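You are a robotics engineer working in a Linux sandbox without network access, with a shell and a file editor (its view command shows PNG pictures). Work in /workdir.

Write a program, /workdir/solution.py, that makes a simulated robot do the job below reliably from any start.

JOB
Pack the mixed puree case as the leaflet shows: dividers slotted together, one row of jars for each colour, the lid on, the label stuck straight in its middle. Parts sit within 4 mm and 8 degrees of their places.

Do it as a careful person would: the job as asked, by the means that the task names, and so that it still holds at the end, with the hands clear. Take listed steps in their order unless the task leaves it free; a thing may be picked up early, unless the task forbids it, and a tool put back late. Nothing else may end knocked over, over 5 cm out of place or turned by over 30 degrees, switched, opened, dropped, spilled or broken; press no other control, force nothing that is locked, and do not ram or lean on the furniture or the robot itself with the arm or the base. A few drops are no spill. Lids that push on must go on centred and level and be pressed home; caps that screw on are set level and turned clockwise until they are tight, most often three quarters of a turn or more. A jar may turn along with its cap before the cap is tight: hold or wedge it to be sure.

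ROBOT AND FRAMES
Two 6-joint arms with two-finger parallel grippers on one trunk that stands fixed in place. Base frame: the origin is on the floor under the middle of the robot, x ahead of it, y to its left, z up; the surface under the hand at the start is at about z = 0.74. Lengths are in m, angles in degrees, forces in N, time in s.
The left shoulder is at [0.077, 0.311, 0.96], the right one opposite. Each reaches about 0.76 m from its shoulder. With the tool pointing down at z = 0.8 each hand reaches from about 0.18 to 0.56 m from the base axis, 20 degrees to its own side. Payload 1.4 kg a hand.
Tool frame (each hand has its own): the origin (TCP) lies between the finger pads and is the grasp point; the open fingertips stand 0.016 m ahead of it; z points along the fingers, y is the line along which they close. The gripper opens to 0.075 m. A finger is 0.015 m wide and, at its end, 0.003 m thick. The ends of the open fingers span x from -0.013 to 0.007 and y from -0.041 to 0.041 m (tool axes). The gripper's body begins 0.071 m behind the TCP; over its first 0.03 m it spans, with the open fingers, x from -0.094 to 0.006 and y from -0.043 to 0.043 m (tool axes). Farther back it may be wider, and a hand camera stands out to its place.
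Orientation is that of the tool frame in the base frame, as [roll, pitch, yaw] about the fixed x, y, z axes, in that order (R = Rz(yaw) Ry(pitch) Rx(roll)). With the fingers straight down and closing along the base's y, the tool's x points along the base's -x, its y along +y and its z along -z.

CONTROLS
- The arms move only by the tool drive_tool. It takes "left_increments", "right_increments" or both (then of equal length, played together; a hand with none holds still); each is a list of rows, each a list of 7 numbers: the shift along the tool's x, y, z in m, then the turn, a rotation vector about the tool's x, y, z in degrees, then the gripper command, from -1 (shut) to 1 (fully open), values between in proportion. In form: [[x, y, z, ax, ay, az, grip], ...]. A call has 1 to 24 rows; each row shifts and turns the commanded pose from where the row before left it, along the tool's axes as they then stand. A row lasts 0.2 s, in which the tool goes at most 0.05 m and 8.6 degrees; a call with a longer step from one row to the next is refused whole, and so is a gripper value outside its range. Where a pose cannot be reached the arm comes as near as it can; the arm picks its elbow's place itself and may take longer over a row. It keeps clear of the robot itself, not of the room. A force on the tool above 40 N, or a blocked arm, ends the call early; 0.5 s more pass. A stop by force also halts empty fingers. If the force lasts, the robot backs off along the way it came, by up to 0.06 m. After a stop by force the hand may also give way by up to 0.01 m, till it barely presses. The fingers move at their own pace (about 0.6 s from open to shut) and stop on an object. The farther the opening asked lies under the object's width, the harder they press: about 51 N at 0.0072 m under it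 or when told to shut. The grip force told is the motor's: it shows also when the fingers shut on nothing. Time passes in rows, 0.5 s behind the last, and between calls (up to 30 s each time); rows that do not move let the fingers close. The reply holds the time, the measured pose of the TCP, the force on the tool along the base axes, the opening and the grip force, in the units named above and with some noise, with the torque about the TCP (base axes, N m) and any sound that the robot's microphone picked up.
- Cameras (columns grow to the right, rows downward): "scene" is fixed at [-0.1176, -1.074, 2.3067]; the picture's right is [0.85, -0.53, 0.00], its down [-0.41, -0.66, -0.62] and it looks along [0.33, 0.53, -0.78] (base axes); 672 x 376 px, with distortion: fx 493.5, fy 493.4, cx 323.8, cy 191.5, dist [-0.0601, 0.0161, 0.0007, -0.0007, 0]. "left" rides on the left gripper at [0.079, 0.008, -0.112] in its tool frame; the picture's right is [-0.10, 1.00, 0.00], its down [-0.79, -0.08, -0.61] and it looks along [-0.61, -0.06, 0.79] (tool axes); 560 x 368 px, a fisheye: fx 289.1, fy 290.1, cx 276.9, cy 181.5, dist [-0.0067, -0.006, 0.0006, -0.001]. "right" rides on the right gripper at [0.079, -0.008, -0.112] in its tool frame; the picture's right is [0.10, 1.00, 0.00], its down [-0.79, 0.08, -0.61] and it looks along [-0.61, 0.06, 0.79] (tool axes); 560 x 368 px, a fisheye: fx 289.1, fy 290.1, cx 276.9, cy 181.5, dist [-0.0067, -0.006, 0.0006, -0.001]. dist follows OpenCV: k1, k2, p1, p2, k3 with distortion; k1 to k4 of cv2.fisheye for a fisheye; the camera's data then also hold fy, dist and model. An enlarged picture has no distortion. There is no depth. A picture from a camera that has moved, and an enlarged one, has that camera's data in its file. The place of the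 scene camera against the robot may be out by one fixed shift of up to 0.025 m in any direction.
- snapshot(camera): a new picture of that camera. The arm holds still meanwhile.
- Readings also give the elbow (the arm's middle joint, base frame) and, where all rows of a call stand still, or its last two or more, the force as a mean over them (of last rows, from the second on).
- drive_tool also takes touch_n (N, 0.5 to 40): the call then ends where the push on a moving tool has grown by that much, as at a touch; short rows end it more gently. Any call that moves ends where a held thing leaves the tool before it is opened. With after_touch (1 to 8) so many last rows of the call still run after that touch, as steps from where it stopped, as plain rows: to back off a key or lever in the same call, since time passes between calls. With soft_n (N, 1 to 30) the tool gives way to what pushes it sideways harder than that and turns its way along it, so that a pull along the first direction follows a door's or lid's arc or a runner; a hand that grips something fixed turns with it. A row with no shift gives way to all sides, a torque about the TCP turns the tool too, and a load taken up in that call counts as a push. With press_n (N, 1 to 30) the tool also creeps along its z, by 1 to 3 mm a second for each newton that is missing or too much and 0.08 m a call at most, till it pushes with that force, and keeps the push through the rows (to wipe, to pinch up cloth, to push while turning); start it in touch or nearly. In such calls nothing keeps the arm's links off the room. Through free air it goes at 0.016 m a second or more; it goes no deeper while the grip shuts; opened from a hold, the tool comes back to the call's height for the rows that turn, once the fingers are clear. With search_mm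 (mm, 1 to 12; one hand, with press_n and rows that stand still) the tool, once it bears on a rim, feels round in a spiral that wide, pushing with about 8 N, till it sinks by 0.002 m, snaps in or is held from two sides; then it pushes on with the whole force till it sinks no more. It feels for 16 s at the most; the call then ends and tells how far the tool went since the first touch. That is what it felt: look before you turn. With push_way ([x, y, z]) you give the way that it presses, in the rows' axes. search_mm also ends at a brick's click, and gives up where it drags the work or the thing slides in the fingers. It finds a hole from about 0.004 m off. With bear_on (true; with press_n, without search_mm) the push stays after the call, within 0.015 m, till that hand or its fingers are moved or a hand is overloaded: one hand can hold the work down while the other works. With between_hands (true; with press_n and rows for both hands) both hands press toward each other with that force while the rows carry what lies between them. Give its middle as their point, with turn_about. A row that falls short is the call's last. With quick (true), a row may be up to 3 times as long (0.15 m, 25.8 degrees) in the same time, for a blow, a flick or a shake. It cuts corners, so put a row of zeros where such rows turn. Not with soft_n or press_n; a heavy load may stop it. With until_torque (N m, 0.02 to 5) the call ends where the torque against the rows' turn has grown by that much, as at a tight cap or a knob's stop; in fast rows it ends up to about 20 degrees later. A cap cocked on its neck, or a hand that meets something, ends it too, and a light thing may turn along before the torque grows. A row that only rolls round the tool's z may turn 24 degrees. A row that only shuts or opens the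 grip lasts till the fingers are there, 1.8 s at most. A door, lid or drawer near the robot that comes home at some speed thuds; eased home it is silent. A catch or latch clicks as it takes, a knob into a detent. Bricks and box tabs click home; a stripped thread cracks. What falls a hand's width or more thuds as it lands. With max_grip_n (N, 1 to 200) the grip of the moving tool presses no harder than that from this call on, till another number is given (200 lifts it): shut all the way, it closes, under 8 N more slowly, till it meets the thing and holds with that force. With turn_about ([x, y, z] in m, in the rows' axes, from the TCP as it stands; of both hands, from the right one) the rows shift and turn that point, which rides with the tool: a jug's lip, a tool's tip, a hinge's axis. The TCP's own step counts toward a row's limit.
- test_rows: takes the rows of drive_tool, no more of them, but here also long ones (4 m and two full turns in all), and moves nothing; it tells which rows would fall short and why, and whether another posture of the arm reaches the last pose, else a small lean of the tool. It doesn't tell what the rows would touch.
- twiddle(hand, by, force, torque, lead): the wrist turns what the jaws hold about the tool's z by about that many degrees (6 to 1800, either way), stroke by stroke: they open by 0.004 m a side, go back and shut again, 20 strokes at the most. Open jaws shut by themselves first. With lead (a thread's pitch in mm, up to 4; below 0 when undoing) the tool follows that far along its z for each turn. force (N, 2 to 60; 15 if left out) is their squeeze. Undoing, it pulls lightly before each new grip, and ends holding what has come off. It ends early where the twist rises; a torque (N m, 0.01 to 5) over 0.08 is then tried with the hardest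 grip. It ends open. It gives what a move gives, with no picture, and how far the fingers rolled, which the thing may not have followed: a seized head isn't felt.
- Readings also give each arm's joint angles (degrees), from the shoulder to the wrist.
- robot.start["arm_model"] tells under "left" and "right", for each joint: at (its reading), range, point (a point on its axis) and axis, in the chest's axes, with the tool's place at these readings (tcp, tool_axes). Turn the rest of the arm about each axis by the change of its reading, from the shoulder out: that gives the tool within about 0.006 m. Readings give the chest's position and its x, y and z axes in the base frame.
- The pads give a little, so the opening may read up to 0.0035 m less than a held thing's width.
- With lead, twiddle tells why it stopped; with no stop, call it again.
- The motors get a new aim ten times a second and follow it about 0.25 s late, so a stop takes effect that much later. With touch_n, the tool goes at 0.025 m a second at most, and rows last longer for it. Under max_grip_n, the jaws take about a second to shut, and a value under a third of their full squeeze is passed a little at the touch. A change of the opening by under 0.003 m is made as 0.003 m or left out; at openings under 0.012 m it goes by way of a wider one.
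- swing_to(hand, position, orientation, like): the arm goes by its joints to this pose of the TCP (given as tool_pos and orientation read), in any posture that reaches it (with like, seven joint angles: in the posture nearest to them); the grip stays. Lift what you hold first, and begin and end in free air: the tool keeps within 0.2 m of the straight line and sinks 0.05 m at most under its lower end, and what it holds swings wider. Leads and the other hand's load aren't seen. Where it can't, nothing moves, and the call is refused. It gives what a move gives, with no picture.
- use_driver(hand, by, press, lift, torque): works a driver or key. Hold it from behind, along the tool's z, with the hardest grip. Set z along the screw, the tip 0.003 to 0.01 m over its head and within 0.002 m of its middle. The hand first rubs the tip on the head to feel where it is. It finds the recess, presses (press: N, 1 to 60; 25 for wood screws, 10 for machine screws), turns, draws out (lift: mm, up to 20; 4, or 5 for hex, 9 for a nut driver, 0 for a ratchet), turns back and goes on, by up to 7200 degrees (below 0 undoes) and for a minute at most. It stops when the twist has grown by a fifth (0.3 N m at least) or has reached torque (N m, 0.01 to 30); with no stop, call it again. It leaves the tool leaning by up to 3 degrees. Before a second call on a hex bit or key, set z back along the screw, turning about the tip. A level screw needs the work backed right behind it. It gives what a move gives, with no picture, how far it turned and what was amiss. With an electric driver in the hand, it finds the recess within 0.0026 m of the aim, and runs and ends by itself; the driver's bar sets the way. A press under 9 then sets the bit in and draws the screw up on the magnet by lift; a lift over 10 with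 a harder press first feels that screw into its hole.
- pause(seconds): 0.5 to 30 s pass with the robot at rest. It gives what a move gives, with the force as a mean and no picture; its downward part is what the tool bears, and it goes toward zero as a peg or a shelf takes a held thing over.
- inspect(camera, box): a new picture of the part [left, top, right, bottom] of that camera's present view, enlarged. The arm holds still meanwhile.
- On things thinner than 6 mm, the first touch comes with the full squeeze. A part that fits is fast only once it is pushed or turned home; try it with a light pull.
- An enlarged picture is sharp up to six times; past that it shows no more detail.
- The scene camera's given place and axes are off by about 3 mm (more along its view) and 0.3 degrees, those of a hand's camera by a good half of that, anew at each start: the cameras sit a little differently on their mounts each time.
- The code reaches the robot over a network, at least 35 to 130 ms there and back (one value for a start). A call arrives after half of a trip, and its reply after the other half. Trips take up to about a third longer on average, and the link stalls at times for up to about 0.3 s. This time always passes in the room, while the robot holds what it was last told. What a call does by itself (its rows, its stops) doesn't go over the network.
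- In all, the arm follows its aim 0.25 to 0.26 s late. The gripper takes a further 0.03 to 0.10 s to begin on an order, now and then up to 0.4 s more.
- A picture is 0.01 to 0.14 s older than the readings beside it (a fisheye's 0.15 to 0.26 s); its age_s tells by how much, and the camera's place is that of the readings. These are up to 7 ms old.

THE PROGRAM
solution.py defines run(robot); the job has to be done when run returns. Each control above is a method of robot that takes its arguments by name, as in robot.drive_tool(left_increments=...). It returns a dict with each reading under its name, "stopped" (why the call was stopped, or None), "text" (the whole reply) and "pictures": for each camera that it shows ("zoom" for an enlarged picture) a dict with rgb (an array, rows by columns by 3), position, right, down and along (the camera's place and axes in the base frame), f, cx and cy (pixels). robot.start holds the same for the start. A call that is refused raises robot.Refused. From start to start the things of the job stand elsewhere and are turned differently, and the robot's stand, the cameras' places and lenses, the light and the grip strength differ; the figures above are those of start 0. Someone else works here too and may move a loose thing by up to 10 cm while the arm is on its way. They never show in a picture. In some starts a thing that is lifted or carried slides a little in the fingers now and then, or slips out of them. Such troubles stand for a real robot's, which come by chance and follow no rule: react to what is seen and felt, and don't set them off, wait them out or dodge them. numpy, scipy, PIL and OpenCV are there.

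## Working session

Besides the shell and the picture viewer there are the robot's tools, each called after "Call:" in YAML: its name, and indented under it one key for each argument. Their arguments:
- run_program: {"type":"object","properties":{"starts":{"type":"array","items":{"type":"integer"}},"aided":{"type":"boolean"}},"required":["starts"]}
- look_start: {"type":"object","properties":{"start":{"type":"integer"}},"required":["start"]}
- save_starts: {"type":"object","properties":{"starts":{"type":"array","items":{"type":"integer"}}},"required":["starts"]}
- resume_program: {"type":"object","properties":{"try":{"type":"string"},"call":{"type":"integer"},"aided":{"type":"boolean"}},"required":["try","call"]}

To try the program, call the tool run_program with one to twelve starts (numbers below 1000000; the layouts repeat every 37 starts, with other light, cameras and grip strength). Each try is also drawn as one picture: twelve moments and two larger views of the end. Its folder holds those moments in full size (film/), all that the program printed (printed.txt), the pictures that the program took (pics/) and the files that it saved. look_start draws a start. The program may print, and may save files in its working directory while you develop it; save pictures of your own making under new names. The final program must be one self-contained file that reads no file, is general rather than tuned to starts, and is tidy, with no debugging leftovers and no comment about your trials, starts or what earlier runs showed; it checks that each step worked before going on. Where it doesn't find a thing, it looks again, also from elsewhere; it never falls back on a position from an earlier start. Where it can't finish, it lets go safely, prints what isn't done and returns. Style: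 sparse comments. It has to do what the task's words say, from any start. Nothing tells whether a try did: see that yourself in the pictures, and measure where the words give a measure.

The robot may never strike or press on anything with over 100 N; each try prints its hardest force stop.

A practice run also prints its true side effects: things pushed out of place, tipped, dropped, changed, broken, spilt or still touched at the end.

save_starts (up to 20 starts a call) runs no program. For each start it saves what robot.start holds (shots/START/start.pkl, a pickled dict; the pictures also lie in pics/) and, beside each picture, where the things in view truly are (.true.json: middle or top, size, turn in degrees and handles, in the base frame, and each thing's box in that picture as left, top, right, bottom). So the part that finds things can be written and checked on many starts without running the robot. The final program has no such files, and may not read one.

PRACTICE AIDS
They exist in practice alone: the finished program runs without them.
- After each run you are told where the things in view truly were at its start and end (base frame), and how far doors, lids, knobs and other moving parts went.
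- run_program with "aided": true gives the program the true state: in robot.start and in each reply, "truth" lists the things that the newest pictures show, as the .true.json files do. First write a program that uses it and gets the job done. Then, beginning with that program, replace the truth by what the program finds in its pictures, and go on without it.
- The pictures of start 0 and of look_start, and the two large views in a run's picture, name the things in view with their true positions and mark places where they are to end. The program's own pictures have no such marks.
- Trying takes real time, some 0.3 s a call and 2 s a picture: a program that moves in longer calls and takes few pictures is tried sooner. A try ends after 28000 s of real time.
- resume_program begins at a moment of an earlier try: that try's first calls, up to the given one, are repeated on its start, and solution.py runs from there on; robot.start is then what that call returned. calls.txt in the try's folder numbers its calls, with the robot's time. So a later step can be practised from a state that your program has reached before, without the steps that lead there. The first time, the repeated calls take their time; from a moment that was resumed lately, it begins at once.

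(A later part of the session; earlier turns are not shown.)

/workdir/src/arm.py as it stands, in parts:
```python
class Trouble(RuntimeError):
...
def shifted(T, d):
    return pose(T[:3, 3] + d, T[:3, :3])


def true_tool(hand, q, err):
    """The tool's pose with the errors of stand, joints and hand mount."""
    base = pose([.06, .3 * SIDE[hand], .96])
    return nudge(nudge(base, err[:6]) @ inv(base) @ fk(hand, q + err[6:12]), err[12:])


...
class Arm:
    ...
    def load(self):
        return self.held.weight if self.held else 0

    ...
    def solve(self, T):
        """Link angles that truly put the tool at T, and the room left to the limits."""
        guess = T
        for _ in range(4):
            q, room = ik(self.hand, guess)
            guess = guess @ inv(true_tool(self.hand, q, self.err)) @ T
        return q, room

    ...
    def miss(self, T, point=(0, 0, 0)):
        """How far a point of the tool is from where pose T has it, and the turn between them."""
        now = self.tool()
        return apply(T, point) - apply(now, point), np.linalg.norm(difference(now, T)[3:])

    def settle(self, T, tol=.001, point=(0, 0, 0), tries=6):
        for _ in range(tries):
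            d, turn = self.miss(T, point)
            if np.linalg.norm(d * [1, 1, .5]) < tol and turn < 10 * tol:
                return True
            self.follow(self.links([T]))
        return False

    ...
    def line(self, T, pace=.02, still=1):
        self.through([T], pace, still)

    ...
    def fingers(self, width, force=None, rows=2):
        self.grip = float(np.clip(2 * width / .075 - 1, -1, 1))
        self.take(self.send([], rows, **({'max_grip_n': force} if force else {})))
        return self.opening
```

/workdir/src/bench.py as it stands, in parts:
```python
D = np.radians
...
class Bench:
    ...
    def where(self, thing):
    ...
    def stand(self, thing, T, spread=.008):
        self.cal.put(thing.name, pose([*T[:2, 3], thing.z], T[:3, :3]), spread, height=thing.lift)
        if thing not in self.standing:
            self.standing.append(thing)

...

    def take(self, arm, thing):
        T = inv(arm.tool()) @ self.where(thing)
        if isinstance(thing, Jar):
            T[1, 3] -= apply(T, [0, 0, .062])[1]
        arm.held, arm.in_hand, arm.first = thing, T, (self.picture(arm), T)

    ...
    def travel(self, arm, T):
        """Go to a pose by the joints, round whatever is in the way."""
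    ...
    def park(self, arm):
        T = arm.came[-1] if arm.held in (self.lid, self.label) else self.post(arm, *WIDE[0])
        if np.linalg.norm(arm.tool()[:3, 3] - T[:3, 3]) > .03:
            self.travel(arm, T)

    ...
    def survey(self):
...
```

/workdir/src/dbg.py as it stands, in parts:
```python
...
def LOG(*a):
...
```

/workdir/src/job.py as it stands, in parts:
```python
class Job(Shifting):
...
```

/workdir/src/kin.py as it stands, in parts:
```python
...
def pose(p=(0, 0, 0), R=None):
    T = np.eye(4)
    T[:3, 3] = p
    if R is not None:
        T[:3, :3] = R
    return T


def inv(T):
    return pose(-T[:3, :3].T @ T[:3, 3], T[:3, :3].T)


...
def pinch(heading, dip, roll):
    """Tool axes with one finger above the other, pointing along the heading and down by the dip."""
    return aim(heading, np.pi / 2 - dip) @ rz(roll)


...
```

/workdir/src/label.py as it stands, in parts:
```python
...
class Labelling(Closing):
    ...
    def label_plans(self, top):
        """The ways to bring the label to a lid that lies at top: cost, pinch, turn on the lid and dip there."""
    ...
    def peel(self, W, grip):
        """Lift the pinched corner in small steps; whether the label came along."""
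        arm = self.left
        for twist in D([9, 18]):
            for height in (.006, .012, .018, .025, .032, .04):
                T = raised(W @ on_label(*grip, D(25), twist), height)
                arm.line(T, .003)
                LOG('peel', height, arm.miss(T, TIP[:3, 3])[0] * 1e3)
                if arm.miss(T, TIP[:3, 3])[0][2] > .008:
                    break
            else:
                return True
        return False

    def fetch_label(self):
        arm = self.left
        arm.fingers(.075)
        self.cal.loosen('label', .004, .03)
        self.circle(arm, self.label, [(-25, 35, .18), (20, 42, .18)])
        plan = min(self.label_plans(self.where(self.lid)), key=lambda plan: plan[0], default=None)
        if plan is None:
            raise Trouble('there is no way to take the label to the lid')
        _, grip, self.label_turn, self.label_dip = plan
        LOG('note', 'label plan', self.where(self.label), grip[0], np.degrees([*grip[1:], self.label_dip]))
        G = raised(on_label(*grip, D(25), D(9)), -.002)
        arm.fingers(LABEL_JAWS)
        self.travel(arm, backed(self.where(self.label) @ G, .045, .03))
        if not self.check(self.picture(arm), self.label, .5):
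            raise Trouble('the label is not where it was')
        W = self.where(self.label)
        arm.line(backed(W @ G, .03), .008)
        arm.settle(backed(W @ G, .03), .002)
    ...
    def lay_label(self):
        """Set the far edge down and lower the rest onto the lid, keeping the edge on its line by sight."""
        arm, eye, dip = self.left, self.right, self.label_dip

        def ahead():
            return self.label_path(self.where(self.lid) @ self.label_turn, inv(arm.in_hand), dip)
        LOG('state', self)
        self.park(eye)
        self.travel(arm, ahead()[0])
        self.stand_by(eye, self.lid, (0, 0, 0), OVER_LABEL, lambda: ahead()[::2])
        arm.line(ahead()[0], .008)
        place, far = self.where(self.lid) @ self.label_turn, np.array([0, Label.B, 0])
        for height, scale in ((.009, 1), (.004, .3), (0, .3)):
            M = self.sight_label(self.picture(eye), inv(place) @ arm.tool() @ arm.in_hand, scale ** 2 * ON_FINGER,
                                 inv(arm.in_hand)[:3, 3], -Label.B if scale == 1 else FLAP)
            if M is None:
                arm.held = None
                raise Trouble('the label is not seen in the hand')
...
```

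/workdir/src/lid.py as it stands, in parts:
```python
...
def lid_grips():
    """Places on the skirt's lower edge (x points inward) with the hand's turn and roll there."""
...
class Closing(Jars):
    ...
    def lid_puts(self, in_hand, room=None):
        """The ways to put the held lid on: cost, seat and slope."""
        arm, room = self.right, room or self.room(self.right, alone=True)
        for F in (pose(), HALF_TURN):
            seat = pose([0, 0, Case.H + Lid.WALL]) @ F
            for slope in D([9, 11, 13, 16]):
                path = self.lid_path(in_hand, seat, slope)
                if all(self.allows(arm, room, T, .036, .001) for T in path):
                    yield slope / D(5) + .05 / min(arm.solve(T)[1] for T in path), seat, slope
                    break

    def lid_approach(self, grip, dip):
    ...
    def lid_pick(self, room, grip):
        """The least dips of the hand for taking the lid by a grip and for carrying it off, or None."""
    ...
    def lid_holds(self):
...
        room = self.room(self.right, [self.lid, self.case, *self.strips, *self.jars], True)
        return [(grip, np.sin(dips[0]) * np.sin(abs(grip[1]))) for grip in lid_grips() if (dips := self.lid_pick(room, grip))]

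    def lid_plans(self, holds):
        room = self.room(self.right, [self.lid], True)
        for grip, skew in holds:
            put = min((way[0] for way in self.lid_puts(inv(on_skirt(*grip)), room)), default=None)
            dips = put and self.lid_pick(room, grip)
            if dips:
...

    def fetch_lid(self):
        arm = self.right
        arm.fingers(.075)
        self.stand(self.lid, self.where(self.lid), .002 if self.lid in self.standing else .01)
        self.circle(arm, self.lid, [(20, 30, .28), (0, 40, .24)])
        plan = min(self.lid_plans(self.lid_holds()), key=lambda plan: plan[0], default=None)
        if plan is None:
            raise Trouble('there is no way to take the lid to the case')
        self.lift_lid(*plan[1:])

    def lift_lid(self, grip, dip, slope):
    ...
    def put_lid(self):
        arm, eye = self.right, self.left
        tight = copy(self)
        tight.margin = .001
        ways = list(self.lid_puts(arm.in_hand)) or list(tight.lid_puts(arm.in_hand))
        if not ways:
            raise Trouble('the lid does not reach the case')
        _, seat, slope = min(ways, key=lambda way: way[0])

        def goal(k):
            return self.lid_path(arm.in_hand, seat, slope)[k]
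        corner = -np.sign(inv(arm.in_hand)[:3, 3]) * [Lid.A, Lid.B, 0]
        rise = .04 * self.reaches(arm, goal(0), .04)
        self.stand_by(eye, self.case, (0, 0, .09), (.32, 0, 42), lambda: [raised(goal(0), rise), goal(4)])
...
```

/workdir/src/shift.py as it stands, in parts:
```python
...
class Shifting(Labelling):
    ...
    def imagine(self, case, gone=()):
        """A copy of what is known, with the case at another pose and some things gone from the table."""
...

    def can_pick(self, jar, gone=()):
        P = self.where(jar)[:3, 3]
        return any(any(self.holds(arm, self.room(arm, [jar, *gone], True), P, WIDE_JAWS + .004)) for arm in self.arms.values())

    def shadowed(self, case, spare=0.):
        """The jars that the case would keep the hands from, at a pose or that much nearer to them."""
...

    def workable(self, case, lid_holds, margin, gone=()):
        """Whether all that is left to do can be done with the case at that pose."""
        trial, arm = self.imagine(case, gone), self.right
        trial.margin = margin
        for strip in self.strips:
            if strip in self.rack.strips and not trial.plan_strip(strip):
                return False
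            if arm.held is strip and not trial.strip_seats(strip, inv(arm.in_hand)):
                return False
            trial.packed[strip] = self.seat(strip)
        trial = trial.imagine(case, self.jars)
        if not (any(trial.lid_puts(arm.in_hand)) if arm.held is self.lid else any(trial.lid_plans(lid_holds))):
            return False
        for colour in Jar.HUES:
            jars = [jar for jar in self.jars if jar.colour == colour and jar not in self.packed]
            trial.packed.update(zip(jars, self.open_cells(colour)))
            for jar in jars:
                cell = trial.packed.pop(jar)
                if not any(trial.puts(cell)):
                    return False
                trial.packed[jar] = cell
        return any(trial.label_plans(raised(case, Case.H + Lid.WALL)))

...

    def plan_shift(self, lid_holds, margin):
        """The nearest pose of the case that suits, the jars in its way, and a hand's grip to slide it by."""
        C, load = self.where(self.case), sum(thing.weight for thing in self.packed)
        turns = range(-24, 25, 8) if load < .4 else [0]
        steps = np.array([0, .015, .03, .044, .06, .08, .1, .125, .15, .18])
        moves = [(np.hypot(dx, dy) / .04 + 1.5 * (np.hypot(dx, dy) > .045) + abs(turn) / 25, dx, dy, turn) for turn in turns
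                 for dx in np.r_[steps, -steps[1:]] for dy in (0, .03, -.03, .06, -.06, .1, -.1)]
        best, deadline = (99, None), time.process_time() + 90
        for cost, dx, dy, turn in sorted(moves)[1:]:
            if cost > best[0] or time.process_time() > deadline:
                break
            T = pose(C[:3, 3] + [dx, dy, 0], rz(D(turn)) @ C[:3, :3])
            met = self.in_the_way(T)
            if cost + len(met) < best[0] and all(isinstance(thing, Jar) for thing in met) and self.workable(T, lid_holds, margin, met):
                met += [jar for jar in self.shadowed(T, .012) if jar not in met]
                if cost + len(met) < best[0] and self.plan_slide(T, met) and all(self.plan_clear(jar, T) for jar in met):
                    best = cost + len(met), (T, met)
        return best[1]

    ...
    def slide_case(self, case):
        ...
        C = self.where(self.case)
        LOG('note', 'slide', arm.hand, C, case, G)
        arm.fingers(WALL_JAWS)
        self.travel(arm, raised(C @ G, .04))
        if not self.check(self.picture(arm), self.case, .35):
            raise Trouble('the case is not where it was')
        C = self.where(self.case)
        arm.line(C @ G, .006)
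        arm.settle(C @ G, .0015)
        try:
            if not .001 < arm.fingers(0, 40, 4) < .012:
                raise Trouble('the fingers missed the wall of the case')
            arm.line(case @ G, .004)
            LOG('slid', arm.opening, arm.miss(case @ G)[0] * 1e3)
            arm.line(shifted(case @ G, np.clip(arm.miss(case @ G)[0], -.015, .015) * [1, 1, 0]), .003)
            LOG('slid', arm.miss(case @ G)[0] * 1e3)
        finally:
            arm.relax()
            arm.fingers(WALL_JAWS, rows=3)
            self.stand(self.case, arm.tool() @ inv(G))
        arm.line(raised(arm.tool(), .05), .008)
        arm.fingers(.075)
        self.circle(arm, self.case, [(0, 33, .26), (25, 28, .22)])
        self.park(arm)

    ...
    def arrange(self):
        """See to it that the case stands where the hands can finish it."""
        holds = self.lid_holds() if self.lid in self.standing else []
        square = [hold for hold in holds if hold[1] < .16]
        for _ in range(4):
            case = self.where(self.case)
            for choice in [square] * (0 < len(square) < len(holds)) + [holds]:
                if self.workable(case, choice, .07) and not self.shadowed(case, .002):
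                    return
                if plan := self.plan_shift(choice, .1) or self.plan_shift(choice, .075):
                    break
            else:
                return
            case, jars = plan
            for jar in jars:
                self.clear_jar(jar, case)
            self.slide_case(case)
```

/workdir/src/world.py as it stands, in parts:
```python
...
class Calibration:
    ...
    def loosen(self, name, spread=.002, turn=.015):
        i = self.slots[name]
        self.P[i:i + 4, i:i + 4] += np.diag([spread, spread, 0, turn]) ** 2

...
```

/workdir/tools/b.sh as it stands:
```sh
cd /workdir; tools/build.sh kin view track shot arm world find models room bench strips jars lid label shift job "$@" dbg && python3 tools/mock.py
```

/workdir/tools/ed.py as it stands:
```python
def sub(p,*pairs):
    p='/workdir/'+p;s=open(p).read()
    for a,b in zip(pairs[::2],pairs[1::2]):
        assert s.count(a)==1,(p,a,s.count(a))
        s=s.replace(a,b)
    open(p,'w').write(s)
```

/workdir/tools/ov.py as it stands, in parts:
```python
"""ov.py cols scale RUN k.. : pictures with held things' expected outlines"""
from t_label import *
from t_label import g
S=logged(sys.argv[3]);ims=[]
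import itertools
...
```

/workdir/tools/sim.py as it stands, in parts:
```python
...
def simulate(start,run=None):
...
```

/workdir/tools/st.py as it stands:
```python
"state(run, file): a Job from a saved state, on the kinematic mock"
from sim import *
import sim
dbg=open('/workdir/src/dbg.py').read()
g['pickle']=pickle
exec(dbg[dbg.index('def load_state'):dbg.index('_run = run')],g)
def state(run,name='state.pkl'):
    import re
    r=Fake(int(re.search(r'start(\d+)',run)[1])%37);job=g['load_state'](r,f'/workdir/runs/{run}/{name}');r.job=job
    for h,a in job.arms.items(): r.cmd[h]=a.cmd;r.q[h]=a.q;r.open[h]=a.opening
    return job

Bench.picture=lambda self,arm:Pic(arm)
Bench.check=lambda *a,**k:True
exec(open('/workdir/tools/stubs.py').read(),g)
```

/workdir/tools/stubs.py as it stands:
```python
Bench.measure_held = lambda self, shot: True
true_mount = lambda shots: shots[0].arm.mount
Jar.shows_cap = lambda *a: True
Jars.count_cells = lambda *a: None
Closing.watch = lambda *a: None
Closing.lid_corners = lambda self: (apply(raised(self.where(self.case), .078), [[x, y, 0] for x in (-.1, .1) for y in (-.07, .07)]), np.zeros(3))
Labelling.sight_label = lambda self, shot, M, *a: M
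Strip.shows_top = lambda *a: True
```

View /tmp/m.png

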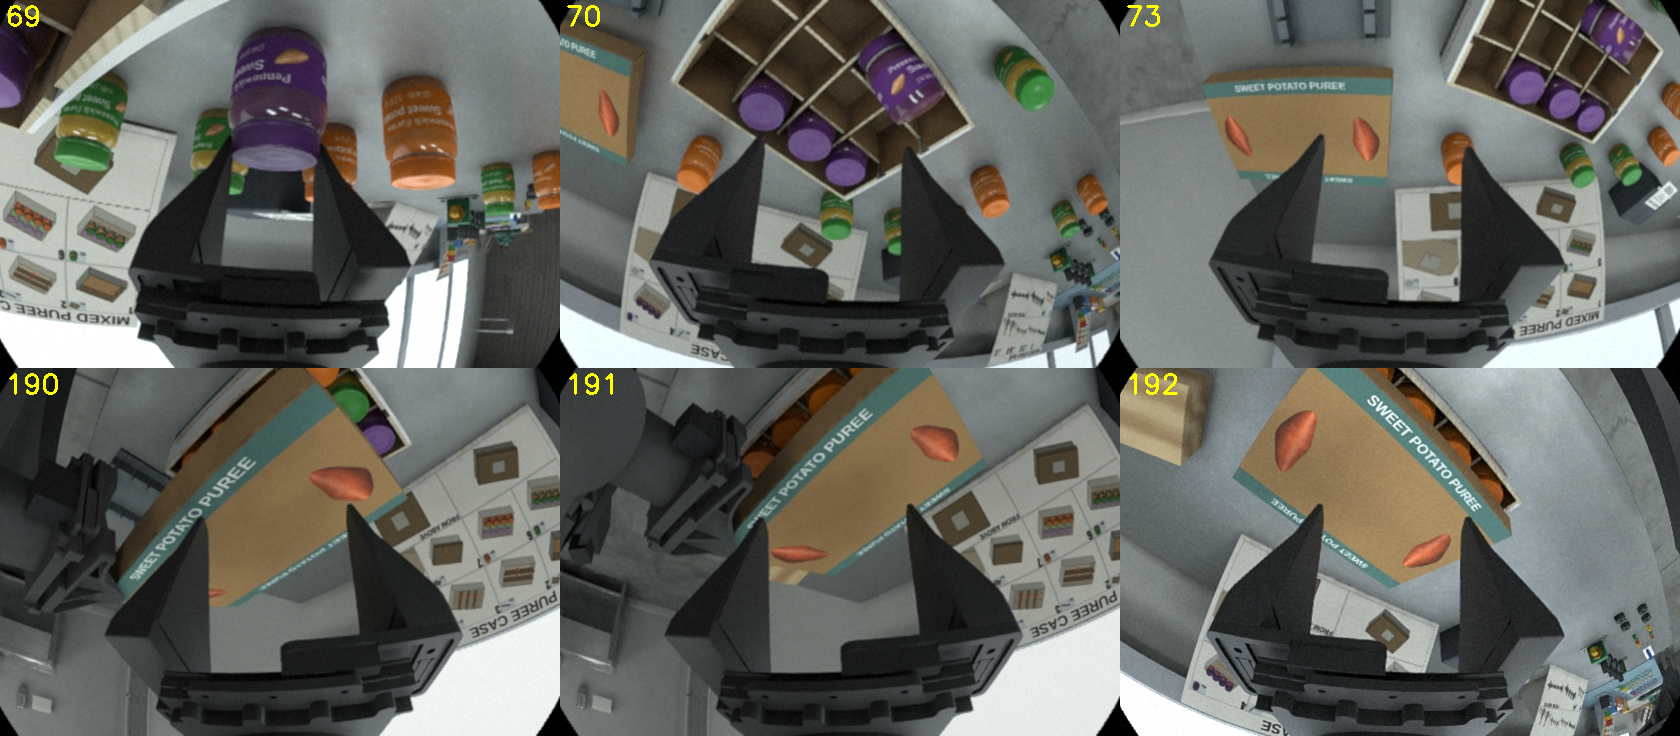

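```bash
cd /workdir; sed -n '/^#185\//,/^#191\//p' runs/050_start14/log.txt | cut -c1-170 | head -40; cd tools; python3 ov.py 3 1 050_start14 187 188 189
```

```text
#185/1093 check left case n103/103 odd0.5 d[ 0.9 -0.8  0. ] [-0.   0.   0.1]
#185/1093 note slide left (0.4155 -0.0529 0.7400|[ 0.   0.  83.2]) (0.4296 -0.0536 0.7400|[ 0.   0.  83.1]) (0.0024 0.0860 0.0779|[180.   5.  -0.])
#186/1096 check left case n88/88 odd1.3 d[-0.4  0.8  0.5] [-0.   0.  -0.1]
#186/1099 slid 0.0038 [12.2 -1.1  2.1]
#186/1100 slid [11.2 -0.9  2. ]
#187/1106 check left case n104/104 odd1.0 d[-2.9 -3.2 -0.6] [ 0.1 -0.   0.2]
#188/1108 check left case n93/93 odd0.6 d[-0.6  0.2 -0. ] [ 0.  0. -0.]
#189/1112 check left case n120/120 odd0.5 d[-0.2 -0.1  0.3] [ 0.   0.1 -0. ]
#190/1115 watch lid n117/126 odd1.5 d[-3.8 -4.4 -1.6] [ 2.1  0.3 -3.1]
#190/1115 check left case n60/69 odd0.4 d[ 0.2  0.3 -0.3] [ 0. -0.  0.]
#191/1117 watch lid n145/171 odd0.7 d[-0.1  0.9 -0.8] [0.1 0.1 0.1]
```

View /tmp/m.png

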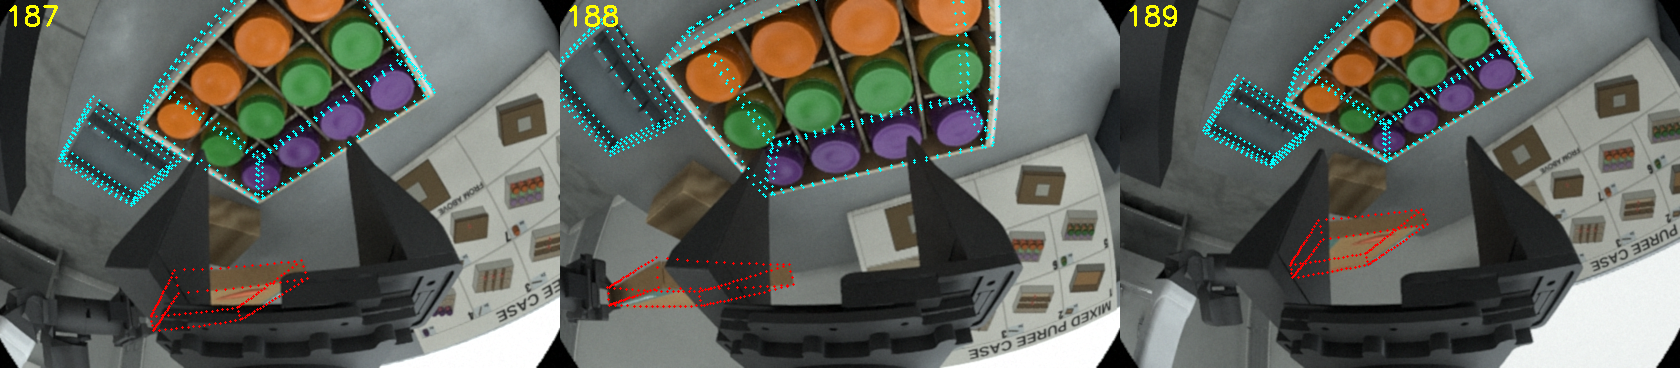

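```bash
cd /workdir/tools; python3 ov.py 3 1 050_start14 190 191 192; sed -n '/^#192\//,/^#193\//p' ../runs/050_start14/log.txt | cut -c1-170 | head
```

```text
#192/1135 lid on n71/158 odd3.3 d[ -0.5 -16.    3.1] [ 1.4 -0.6 -0.6]
#192/1135 spot right lid n157/176 odd4.1 d[-1.7  1.5  8.7] [8.9 0.3 1.8] 0.4736 (0.4450 -0.0560 0.8180|[ 0.  0. 80.])
#192/1135 spot right lid n105/183 odd3.4 d[ 19.9  -5.6 -11.4] [2.3 0.  2.6] 0.3343 (0.4420 -0.0800 0.8180|[ 0.  0. 80.])
#192/1135 spot right lid None 0.2623 (0.4390 -0.1040 0.8180|[ 0.  0. 80.])
#192/1135 spot right lid None 0.2575 (0.4480 -0.0320 0.8180|[ 0.  0. 80.])
#192/1135 spot right lid None 0.2095 (0.4540 -0.0080 0.8180|[ 0.  0. 80.])
#193/1137 lid on n132/132 odd3.4 d[ 1.8 11.4  2.9] [ 8.1  0.5 -0.8]
```

View /tmp/m.png

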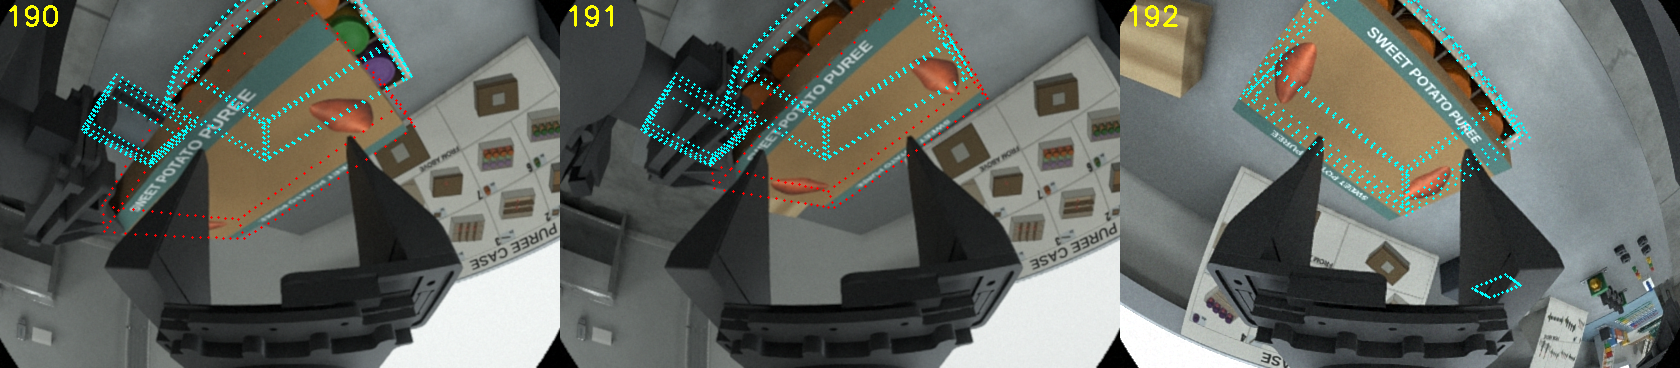

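```bash
cd /workdir/tools; cat > t_tmp.py <<'E'
from st import *
P=pickle.load(open('/workdir/runs/050_start14/log.pkl','rb'))
e=P['log'][190];err=e['err'][:18];C=e['things']['case']
job=state('050_start14','state.pkl');arm=job.right
ih=inv(true_tool('right',[m for m in P['moves'] if m['k']==190 and m['hand']=='right'][-1]['q'],arm.err))@e['held']['right'][1]
print('hand in lid',inv(ih)[:3,3]*1e3, inv(ih)[:3,2])
for m in P['moves']:
    if m['k']==191 and m['hand']=='right':
        T=inv(C)@true_tool('right',m['q'],arm.err)
        print(m['n'],T[:3,3]*1e3,T[:3,2]*10,T[:3,1]*10,'q',np.degrees(m['q']),'lid',(T@ih)[:3,3]*1e3)
E
timeout 100 python3 t_tmp.py; sed -n '1118,1136p' ../runs/050_start14/calls.txt | cut -c1-200
```

```text
hand in lid [-108.8   91.4  -13.7] [-0.2 -1.   0.1]
1 [-96.7  77.5 177.6] [-2.  -9.7 -1.3] [-1.2  1.5 -9.8] q [ 61.4  19.8 145.1 -27.9  14.7  52.1] lid [ 12.4 -12.4 157.7]
1 [-98.3  76.7 177.9] [-2.1 -9.7 -1.3] [-1.3  1.6 -9.8] q [ 61.1  19.8 144.9 -27.   14.6  52.2] lid [ 10.  -13.8 156.2]
1 [-98.6  76.4 177.9] [-2.1 -9.7 -1.3] [-1.4  1.6 -9.8] q [ 61.1  20.  145.  -27.6  14.6  52.9] lid [  9.5 -14.2 155.4]
9 [-94.6  76.9 148.5] [-2.1 -9.7 -1.3] [-1.2  1.5 -9.8] q [ 61.6  27.7 144.8 -34.9  14.4  51.7] lid [ 14.2 -13.3 128.1]
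4 [-104.1   84.3  150.6] [-2.1 -9.7 -1.3] [-1.2  1.6 -9.8] q [ 62.3  25.2 146.8 -31.1  14.1  48.4] lid [  4.7  -5.8 129.9]
3 [-99.6  82.7 142.2] [-2.1 -9.7 -1.2] [-1.4  1.6 -9.8] q [ 62.4  28.6 145.7 -33.7  13.6  49.8] lid [  8.7  -7.5 119.6]
8 [-91.7 118.1 148.2] [-2.  -9.7 -1.2] [-1.4  1.5 -9.8] q [ 69.9  26.8 136.4  12.4  10.4  13.8] lid [ 17.5  28.8 126.6]
4 [-92.7 117.  176.1] [-2.  -9.7 -1.2] [-1.3  1.5 -9.8] q [ 69.5  20.3 136.5  16.1  10.5  16.2] lid [ 16.6  27.6 155.3]
4 [-92.9 116.4 200.8] [-2.  -9.7 -1.2] [-1.3  1.5 -9.8] q [ 69.2  15.1 135.8  19.8  10.5  18.2] lid [ 16.5  27.  180.5]
4 [-93.4 115.7 227. ] [-2.  -9.7 -1.2] [-1.2  1.4 -9.8] q [ 68.9  10.  134.3  24.2  10.6  20. ] lid [ 16.2  26.2 207.7]
4 [-91.9 114.7 252.2] [-1.9 -9.7 -1.2] [-1.2  1.4 -9.8] q [ 68.6   5.6 132.8  26.3  10.8  23.7] lid [ 18.3  25.9 233.2]
4 [-89.8 114.3 280.3] [-2.  -9.7 -1.2] [-1.2  1.4 -9.8] q [ 68.5   2.7 128.6  33.4  10.8  23.9] lid [ 20.1  25.4 260.9]
4 [-87.5 114.  307.9] [-1.9 -9.7 -1.2] [-1.2  1.4 -9.8] q [ 68.4   0.2 124.4  38.8  10.7  25.1] lid [ 22.6  25.1 288.8]
17 [-27.5  42.7 222.4] [ 0.6 -1.1 -9.9] [ 7.7  6.4 -0.2] q [34.2 31.2 69.  76.5 91.5 -4.2] lid [ 51.1 -64.6 170.6]
1118 1798.4 s drive_tool
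1119 1799.4 s drive_tool
1120 1800.4 s drive_tool
1121 1803.3 s drive_tool
1122 1805.1 s drive_tool
1123 1806.7 s drive_tool
1124 1808.2 s drive_tool
1125 1810.8 s drive_tool
1126 1815.2 s drive_tool
1127 1817.1 s drive_tool
1128 1818.7 s drive_tool
1129 1820.3 s drive_tool
1130 1822.0 s drive_tool
1131 1823.6 s drive_tool
1132 1825.3 s drive_tool
1133 1826.5 s drive_tool
1134 1831.1 s drive_tool
1135 1831.3 s snapshot
1136 1834.7 s drive_tool
```

```bash
cd /workdir; sed -n '/^#137\//,/^#138\//p' runs/050_start19/log.txt | cut -c1-330 | head -8; sed -n '/^#153\//,/^#160\//p' runs/050_start19/log.txt | cut -c1-170 | grep -vE "state|check"; grep -hE "lid plan|watch lid|pinched|corners" runs/050_start10/log.txt runs/049_start11/log.txt runs/048_start8/log.txt | cut -c1-120
```

```text
#137/860 check right lid n159/160 odd0.9 d[ 0.4 -0.4  0.5] [-0.1 -0.   0.1]
#137/860 note lid plan (0.5070 -0.2792 0.7698|[  0.    0.  -14.4]) [-15.  90.  42.  18.]
#137/862 text ['right hand out of reach, approached as far as the arm can: row 18 (row 18: the arm would meet the other arm; short by 0.003 m and 3.0 degrees)']
#137/862 stopped right a pose is out of reach
#137/862 note trouble a pose is out of reach
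#137/862 state 2
#138/871 check right case n106/106 odd0.6 d[ 0.1  1.6 -0.4] [ 0. -0. -0.]
#153/907 note lid plan (0.5068 -0.2792 0.7699|[  0.    0.  -14.4]) [-15.  90.  42.  18.]
#154/915 pinched 0.0445 0.05298
#156/925 watch lid n125/143 odd2.1 d[  4.3 -12.6   2.4] [-1.9 -0.2  3.1]
#157/927 watch lid n145/154 odd0.9 d[ 0.9  0.4 -0.2] [-0.1 -0.1 -0.2]
#157/929 lid 2 [-4.9  0.7 -3.6] [-4.3  0.6 -0.1]
#157/930 lid 3 [ 1.5 -1.7  6.7] [ 0.  -0.7  2.2]
#157/931 lid 4 [ 1.5 -1.1 -2.5] [ 0.7  0.  -1.5]
#158/938 lid on n143/143 odd0.9 d[ 1.8 -0.2 -7. ] [ 0. -0. -0.]
#158/938 corners [-1. -1. -1. -1.] [-1.8  0.2 -0. ]
#158/942 press [-0.8 -0.6 -0.1]
#159/948 lid on n143/143 odd0.8 d[ 2.   0.2 -6.6] [ 0.1 -0.1  0. ]
#121/778 note lid plan (0.4779 -0.5924 0.7699|[ 0.   0.  -4.1]) [30. 90. 12. 12.]
#122/792 pinched 0.0304 0.03224
#124/800 watch lid n91/104 odd1.7 d[-7.  -6.2 -5.3] [ 2.9  1.1 -4.2]
#125/802 watch lid n146/165 odd1.4 d[1.6 0.4 0.5] [-0.3  0.6  0.1]
#126/816 corners [ 1.6 20.6  1.5 20.5] [ 6.2 -0.8  0. ]
#127/826 corners [-0.6 -0.4 -1.1 -0.9] [-3.  -0.2 -0. ]
#125/859 note lid plan (0.5012 -0.5605 0.7702|[0.  0.  6.1]) [  0. -90.  12.  12.]
#126/872 pinched 0.0302 0.03224
#128/880 watch lid n148/169 odd0.6 d[-0.8 -1.1  0.6] [-0.1  0.  -1.2]
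#129/882 watch lid n166/186 odd0.7 d[0.5 1.2 0.5] [ 0.1 -0.2  0.2]
#130/898 corners [ 1.4 20.8  1.5 20.9] [ 8.3 -3.6  0. ]
#131/908 corners [ 0.  -0.1 -0.3 -0.4] [ 1.4 -1.  -0. ]
#117/829 note lid plan (0.4565 -0.4384 0.7693|[0.  0.  8.5]) [90. 18. 12.]
#120/852 watch lid n91/95 odd0.9 d[2.6 5.5 0.4] [-0.7  0.2  1.6]
#121/854 watch lid n107/108 odd1.5 d[ 1.8  1.5 -1.6] [ 0.9 -0.3  0.4]
#122/868 corners [ 1.5 20.9  1.8 21.2] [3.5 4.4 0. ]
#123/878 corners [ 0.8 20.4  1.5 21.1] [2.2 4.2 0. ]
#124/888 corners [-1.8 -0.8 -0.6  0.4] [-0.6 -0.1 -0. ]
```

```bash
cd /workdir/tools; cat > e1.py <<'E'
from ed import sub
sub('src/lid.py',
'''        """The ways to put the held lid on: cost, seat and slope."""''', '''        """The ways to put the held lid on: strain (1 is easy on the joints), seat and slope."""''',
"""                    yield slope / D(5) + .05 / min(arm.solve(T)[1] for T in path), seat, slope
                    break
""", """                    strain = max(max(.2 / space, ((q[4] - np.pi / 2) / D(68)) ** 4) for q, space in map(arm.solve, path))
                    yield max(strain, slope / D(11)) + slope, seat, slope
                    if strain < 1:
                        break
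""",
'''        """The grips that the lid allows where it lies, each with its skew, which may turn the lid in the pinch."""
''', '',
"""        return [(grip, np.sin(dips[0]) * np.sin(abs(grip[1]))) for grip in lid_grips() if (dips := self.lid_pick(room, grip))]
""", """        return [grip for grip in lid_grips() if self.lid_pick(room, grip)]
""",
"""        room = self.room(self.right, [self.lid], True)
        for grip, skew in holds:
""", """        \"\"\"The ways to bring the lid: strain, grip and dips. A steep and skew pinch may turn the lid.\"\"\"
        room = self.room(self.right, [self.lid], True)
        for grip in holds:
""",
"""                yield put + sum(dips) / D(15) + abs(grip[1]) + 10 * skew, grip, *dips
""", """                yield max(put, np.sin(dips[0]) * np.sin(abs(grip[1])) / .13) + sum(dips) / 6, grip, *dips
""",
"""        arm = self.right
        arm.fingers(.075)
        self.stand(self.lid,""", """        arm = self.right
        self.park(self.left)
        arm.fingers(.075)
        self.stand(self.lid,""",
"""        plan = min(self.lid_plans(self.lid_holds()), key=lambda plan: plan[0], default=None)
        if plan is None:
            raise Trouble('there is no way to take the lid to the case')
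        self.lift_lid(*plan[1:])
""", """        plans = list(self.lid_plans(self.lid_holds())) or list(self.tight().lid_plans(self.tight().lid_holds()))
        if not plans:
            raise Trouble('there is no way to take the lid to the case')
        LOG('note', 'strain', min(plan[0] for plan in plans))
        self.lift_lid(*min(plans, key=lambda plan: plan[0])[1:])
""",
"""        tight = copy(self)
        tight.margin = .001
        ways = list(self.lid_puts(arm.in_hand)) or list(tight.lid_puts(arm.in_hand))
""", """        ways = list(self.lid_puts(arm.in_hand)) or list(self.tight().lid_puts(arm.in_hand))
""")
sub('src/bench.py',
"""    def take(self, arm, thing):
""", """    def tight(self):
        \"\"\"A copy that plans up to the joints' limits.\"\"\"
        trial = copy(self)
        trial.margin = .005
        return trial

    def take(self, arm, thing):
""")
sub('src/label.py',
"""        arm = self.left
        arm.fingers(.075)
        self.cal.loosen('label', .004, .03)
""", """        arm = self.left
        self.park(self.right)
        arm.fingers(.075)
        self.cal.loosen('label', .004, .03)
""",
"""        plan = min(self.label_plans(self.where(self.lid)), key=lambda plan: plan[0], default=None)
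        if plan is None:
            raise Trouble('there is no way to take the label to the lid')
        _, grip, self.label_turn, self.label_dip = plan
""", """        plans = list(self.label_plans(self.where(self.lid))) or list(self.tight().label_plans(self.where(self.lid)))
        if not plans:
            raise Trouble('there is no way to take the label to the lid')
        _, grip, self.label_turn, self.label_dip = min(plans, key=lambda plan: plan[0])
""",
"""        self.park(eye)
        self.travel(arm, ahead()[0])
""", """        self.travel(arm, ahead()[0])
""")
sub('src/shift.py',
'''    def workable(self, case, lid_holds, margin, gone=()):
        """Whether all that is left to do can be done with the case at that pose."""
        trial, arm = self.imagine(case, gone), self.right
        trial.margin = margin
''', '''    def workable(self, case, lid_holds, margin, strain, gone=()):
        """Whether all that is left to do can be done with the case at that pose."""
        trial, arm = self.imagine(case, self.jars), self.right
        trial.margin = margin
        if not any(way[0] < strain for way in (trial.lid_puts(arm.in_hand) if arm.held is self.lid else trial.lid_plans(lid_holds))):
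            return False
        trial.standing = [thing for thing in self.standing if thing not in gone]
''',
"""        if not (any(trial.lid_puts(arm.in_hand)) if arm.held is self.lid else any(trial.lid_plans(lid_holds))):
            return False
""", "",
"def plan_shift(self, lid_holds, margin):", "def plan_shift(self, *demands):",
"self.workable(T, lid_holds, margin, met)", "self.workable(T, *demands, met)",
"""        square = [hold for hold in holds if hold[1] < .16]
""", "",
"""            for choice in [square] * (0 < len(square) < len(holds)) + [holds]:
                if self.workable(case, choice, .07) and not self.shadowed(case, .002):
                    return
                if plan := self.plan_shift(choice, .1) or self.plan_shift(choice, .075):
                    break
""", """            for margin, strain in ((.1, 1.45), (.1, 2.2), (.075, 99))[self.loaded():]:
                if self.workable(case, holds, .07, 1.25 * strain) and not self.shadowed(case, .002):
                    return
                if plan := self.plan_shift(holds, margin, strain):
                    break
""",
"""        C, load = self.where(self.case), sum(thing.weight for thing in self.packed)
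        turns = range(-24, 25, 8) if load < .4 else [0]
""", """        C, turns = self.where(self.case), [0] if self.loaded() else range(-24, 25, 8)
""",
"""    def can_pick(self""", """    def loaded(self):
        return sum(thing.weight for thing in self.packed) > .4

    def can_pick(self""",
"""            arm.line(case @ G, .004)
            LOG('slid', arm.opening, arm.miss(case @ G)[0] * 1e3)
            arm.line(shifted(case @ G, np.clip(arm.miss(case @ G)[0], -.015, .015) * [1, 1, 0]), .003)
            LOG('slid', arm.miss(case @ G)[0] * 1e3)
        finally:
""", """            lead = np.zeros(3)
            for _ in range(7):
                arm.line(shifted(case @ G, lead), .004)
                short = arm.miss(case @ G)[0] * [1, 1, 0]
                LOG('slid', arm.opening, short * 1e3, lead * 1e3)
                if np.linalg.norm(short) < .003 or short @ lead < 0:
                    break
                lead += short * min(1, .012 / np.linalg.norm(short))
        finally:
            arm.bias, arm.friction = learnt
""",
"""        arm.settle(C @ G, .0015)
""", """        arm.settle(C @ G, .0015)
        learnt = arm.bias.copy(), arm.friction.copy()
""")
E
python3 e1.py && cd .. && tools/b.sh x3 && cat > tools/t_arr.py <<'E'
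from sim import *
def run(robot,L):
    job=Job(robot);job.survey();t=time.time();job.arrange();t=time.time()-t
    tr=job.imagine(job.where(job.case),job.jars)
    p=min(tr.lid_plans(job.lid_holds()),key=lambda p:p[0],default=None)
    print('%.0fs'%t, p and ('strain %.2f turn %d dip %d'%(p[0],round(np.degrees(p[1][1])),round(np.degrees(p[2])))),end=' ')
for s in map(int,sys.argv[1:]): simulate(s,run)
E
cat tools/mklay.py | head -20; cd tools; python3 mklay.py 2>&1 | tail -3; ls ../layouts | wc -l; export OMP_NUM_THREADS=1 OPENBLAS_NUM_THREADS=1; (timeout 560 python3 t_arr.py 0 1 2 3 4 5 6 7 8 9 > /tmp/s1.txt 2>&1 &) ; timeout 560 python3 t_arr.py 10 11 12 13 14 15 16 17 18 19 > /tmp/s2.txt 2>&1; sleep 5; cat /tmp/s1.txt /tmp/s2.txt | sed 's/ok | calls.*drops \[\]//' | cut -c1-200
```

```text
ok
"layouts/N.pkl from the first pictures' beliefs in runs"
import glob,pickle,os,re,sys
os.makedirs('/workdir/layouts',exist_ok=True)
for f in sorted(glob.glob('/workdir/runs/0*_start*/log.pkl'))[::-1]:
    n=int(re.search(r'start(\d+)',f)[1])%37
    if os.path.exists(f'/workdir/layouts/{n}.pkl') or int(f.split('/')[3][:3])<14: continue
    L=pickle.load(open(f,'rb'))['log']
    for e in L:
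        t=e.get('things',{})
        if sum('jar' in k for k in t)==12 and all(k in t for k in('lid','label','rack','case')):
            pickle.dump(t,open(f'/workdir/layouts/{n}.pkl','wb'));print(n,f.split('/')[3],*[(k,(t[k][:2,3]*1e3).round().astype(int).tolist()) for k in('case','rack','lid','label')]);break
17 050_start17 ('case', [447, -131]) ('rack', [404, -405]) ('lid', [591, -456]) ('label', [692, 254])
15 049_start15 ('case', [542, -123]) ('rack', [473, -429]) ('lid', [688, -442]) ('label', [702, 251])
11 049_start11 ('case', [532, -153]) ('rack', [386, -415]) ('lid', [582, -447]) ('label', [581, 241])
20
5s strain 1.26 turn -45 dip 12 0 [488. -68.] 91  cleared 0 10s
316s strain 2.14 turn -15 dip 30 1 [505. -60.] 1  slide right [-30. -30.] 0 cleared 0 321s
4s strain 1.56 turn 0 dip 36 2 [470. -25.] 86  cleared 0 9s
59s strain 1.12 turn -15 dip 30 3 [557. -71.] -2  slide right [-15.   0.] -24 cleared 0 64s
44s strain 1.43 turn 0 dip 30 10 [ 464. -208.] 93  slide right [30. 30.] -15 cleared 0 47s
122s strain 1.42 turn 30 dip 12 11 [ 532. -153.] 84  slide right [-30.   0.] 15 slide right [-15.  30.] 8 cleared 0 125s
137s strain 1.39 turn 15 dip 12 12 [456. -92.] 85  slide right [15.  0.] 23 slide right [ 15. -30.] 7 cleared 0 140s
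13 [ 581. -188.] 83 Trouble('there is nowhere to put the purple jar 3') arrange>clear_jar | calls 47 pics 30 detours 0 drops [] cleared 2 195s
```

```bash
cd /workdir/tools; grep -n "\.err\b\|ik(" ../src/{arm,world,room,bench,shot,jars,strips,lid,label,shift,dbg}.py | cut -c1-170; cat dev.py | head -30
```

```text
../src/arm.py:61:        self.err = np.zeros(18)
../src/arm.py:64:        self.q = ik(hand, self.cmd)[0]
../src/arm.py:81:        return true_tool(self.hand, self.link(), self.err)
../src/arm.py:87:            q, room = ik(self.hand, guess)
../src/arm.py:88:            guess = guess @ inv(true_tool(self.hand, q, self.err)) @ T
../src/arm.py:95:        q = ik(self.hand, reading(reply, self.hand))[0]
../src/arm.py:147:        lead = ik(self.hand, self.cmd)[0] - q - self.sag(q)
../src/world.py:22:                q = ik(hand, pose(np.multiply(p, [1, SIDE[hand], 1]), aim(0, .2)))[0]
../src/world.py:87:            arm.err = self.errors(hand, x)
../src/bench.py:82:        return carry(true_tool(arm.hand, q, arm.err), own)
../src/bench.py:101:        return ik(arm.hand, T)[1] > -.5 and all(arm.solve(raised(T, z))[1] > (margin or self.margin) for z in {0., rise})
../src/shot.py:60:        return true_tool(self.hand, self.link, self.arm.err) @ self.mount
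../src/dbg.py:32:    SHOTS.append(dict(q0=q0, q=arm.q.copy(), tag='', truth=reply.get('truth'), tool=arm.tool(), in_hand=arm.in_hand, hand=arm.hand, pic=s.pic, opening=ar
../src/dbg.py:42:    MOVES.append(dict(hand=self.hand, k=len(SHOTS), n=len(path), q0=q0, way0=way, way=self.way.copy(), q=self.q.copy(), want=path[-1] - self.play, cmd=ik
import sys,pickle,json,glob
import numpy as np,cv2
from PIL import Image
np.set_printoptions(precision=3,suppress=True,linewidth=200)
def load(*names):
    g={'LOG':lambda *a:None}
    exec(''.join(open(f'/workdir/src/{n}.py').read() for n in names),g)
    return g
def grid(ims,cols,out='/tmp/m.png',scale=1):
    ims=[cv2.resize(i,None,fx=scale,fy=scale,interpolation=cv2.INTER_AREA if scale<1 else cv2.INTER_CUBIC) if scale!=1 else i for i in ims]
    ims=[np.dstack([i]*3) if i.ndim==2 else i for i in ims]
    h=max(i.shape[0] for i in ims);w=max(i.shape[1] for i in ims)
    W=np.zeros((h*((len(ims)+cols-1)//cols),w*cols,3),np.uint8)
    for k,i in enumerate(ims): W[k//cols*h:k//cols*h+i.shape[0],k%cols*w:k%cols*w+i.shape[1]]=np.clip(i,0,255)
    Image.fromarray(W).save(out)
def dots(im,uv,col=(255,0,255),s=1):
    for u,v in np.asarray(uv).reshape(-1,2):
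        u=int(round((u+.5)*s-.5));v=int(round((v+.5)*s-.5))
        if 0<=u<im.shape[1] and 0<=v<im.shape[0]: im[v:v+2,u:u+2]=col
    return im
class FakeArm:
    def __init__(s,hand,mount): s.hand,s.mount,s.err,s.q,s.play,s.opening=hand,mount,np.zeros(18),np.zeros(6),np.zeros(6),.075
    def link(s): return s.q
    def tool(s):
        T=np.eye(4);T[2,3]=50;return T
    @property
    def partner(s):
        p=FakeArm('left' if s.hand=='right' else 'right',None);p.q=np.array([2.5 if p.hand=='left' else -2.5,0,1.5,1.5,1.5,0]);return p
    def moved_to(s,q): pass
    told_mount=np.eye(4)
```

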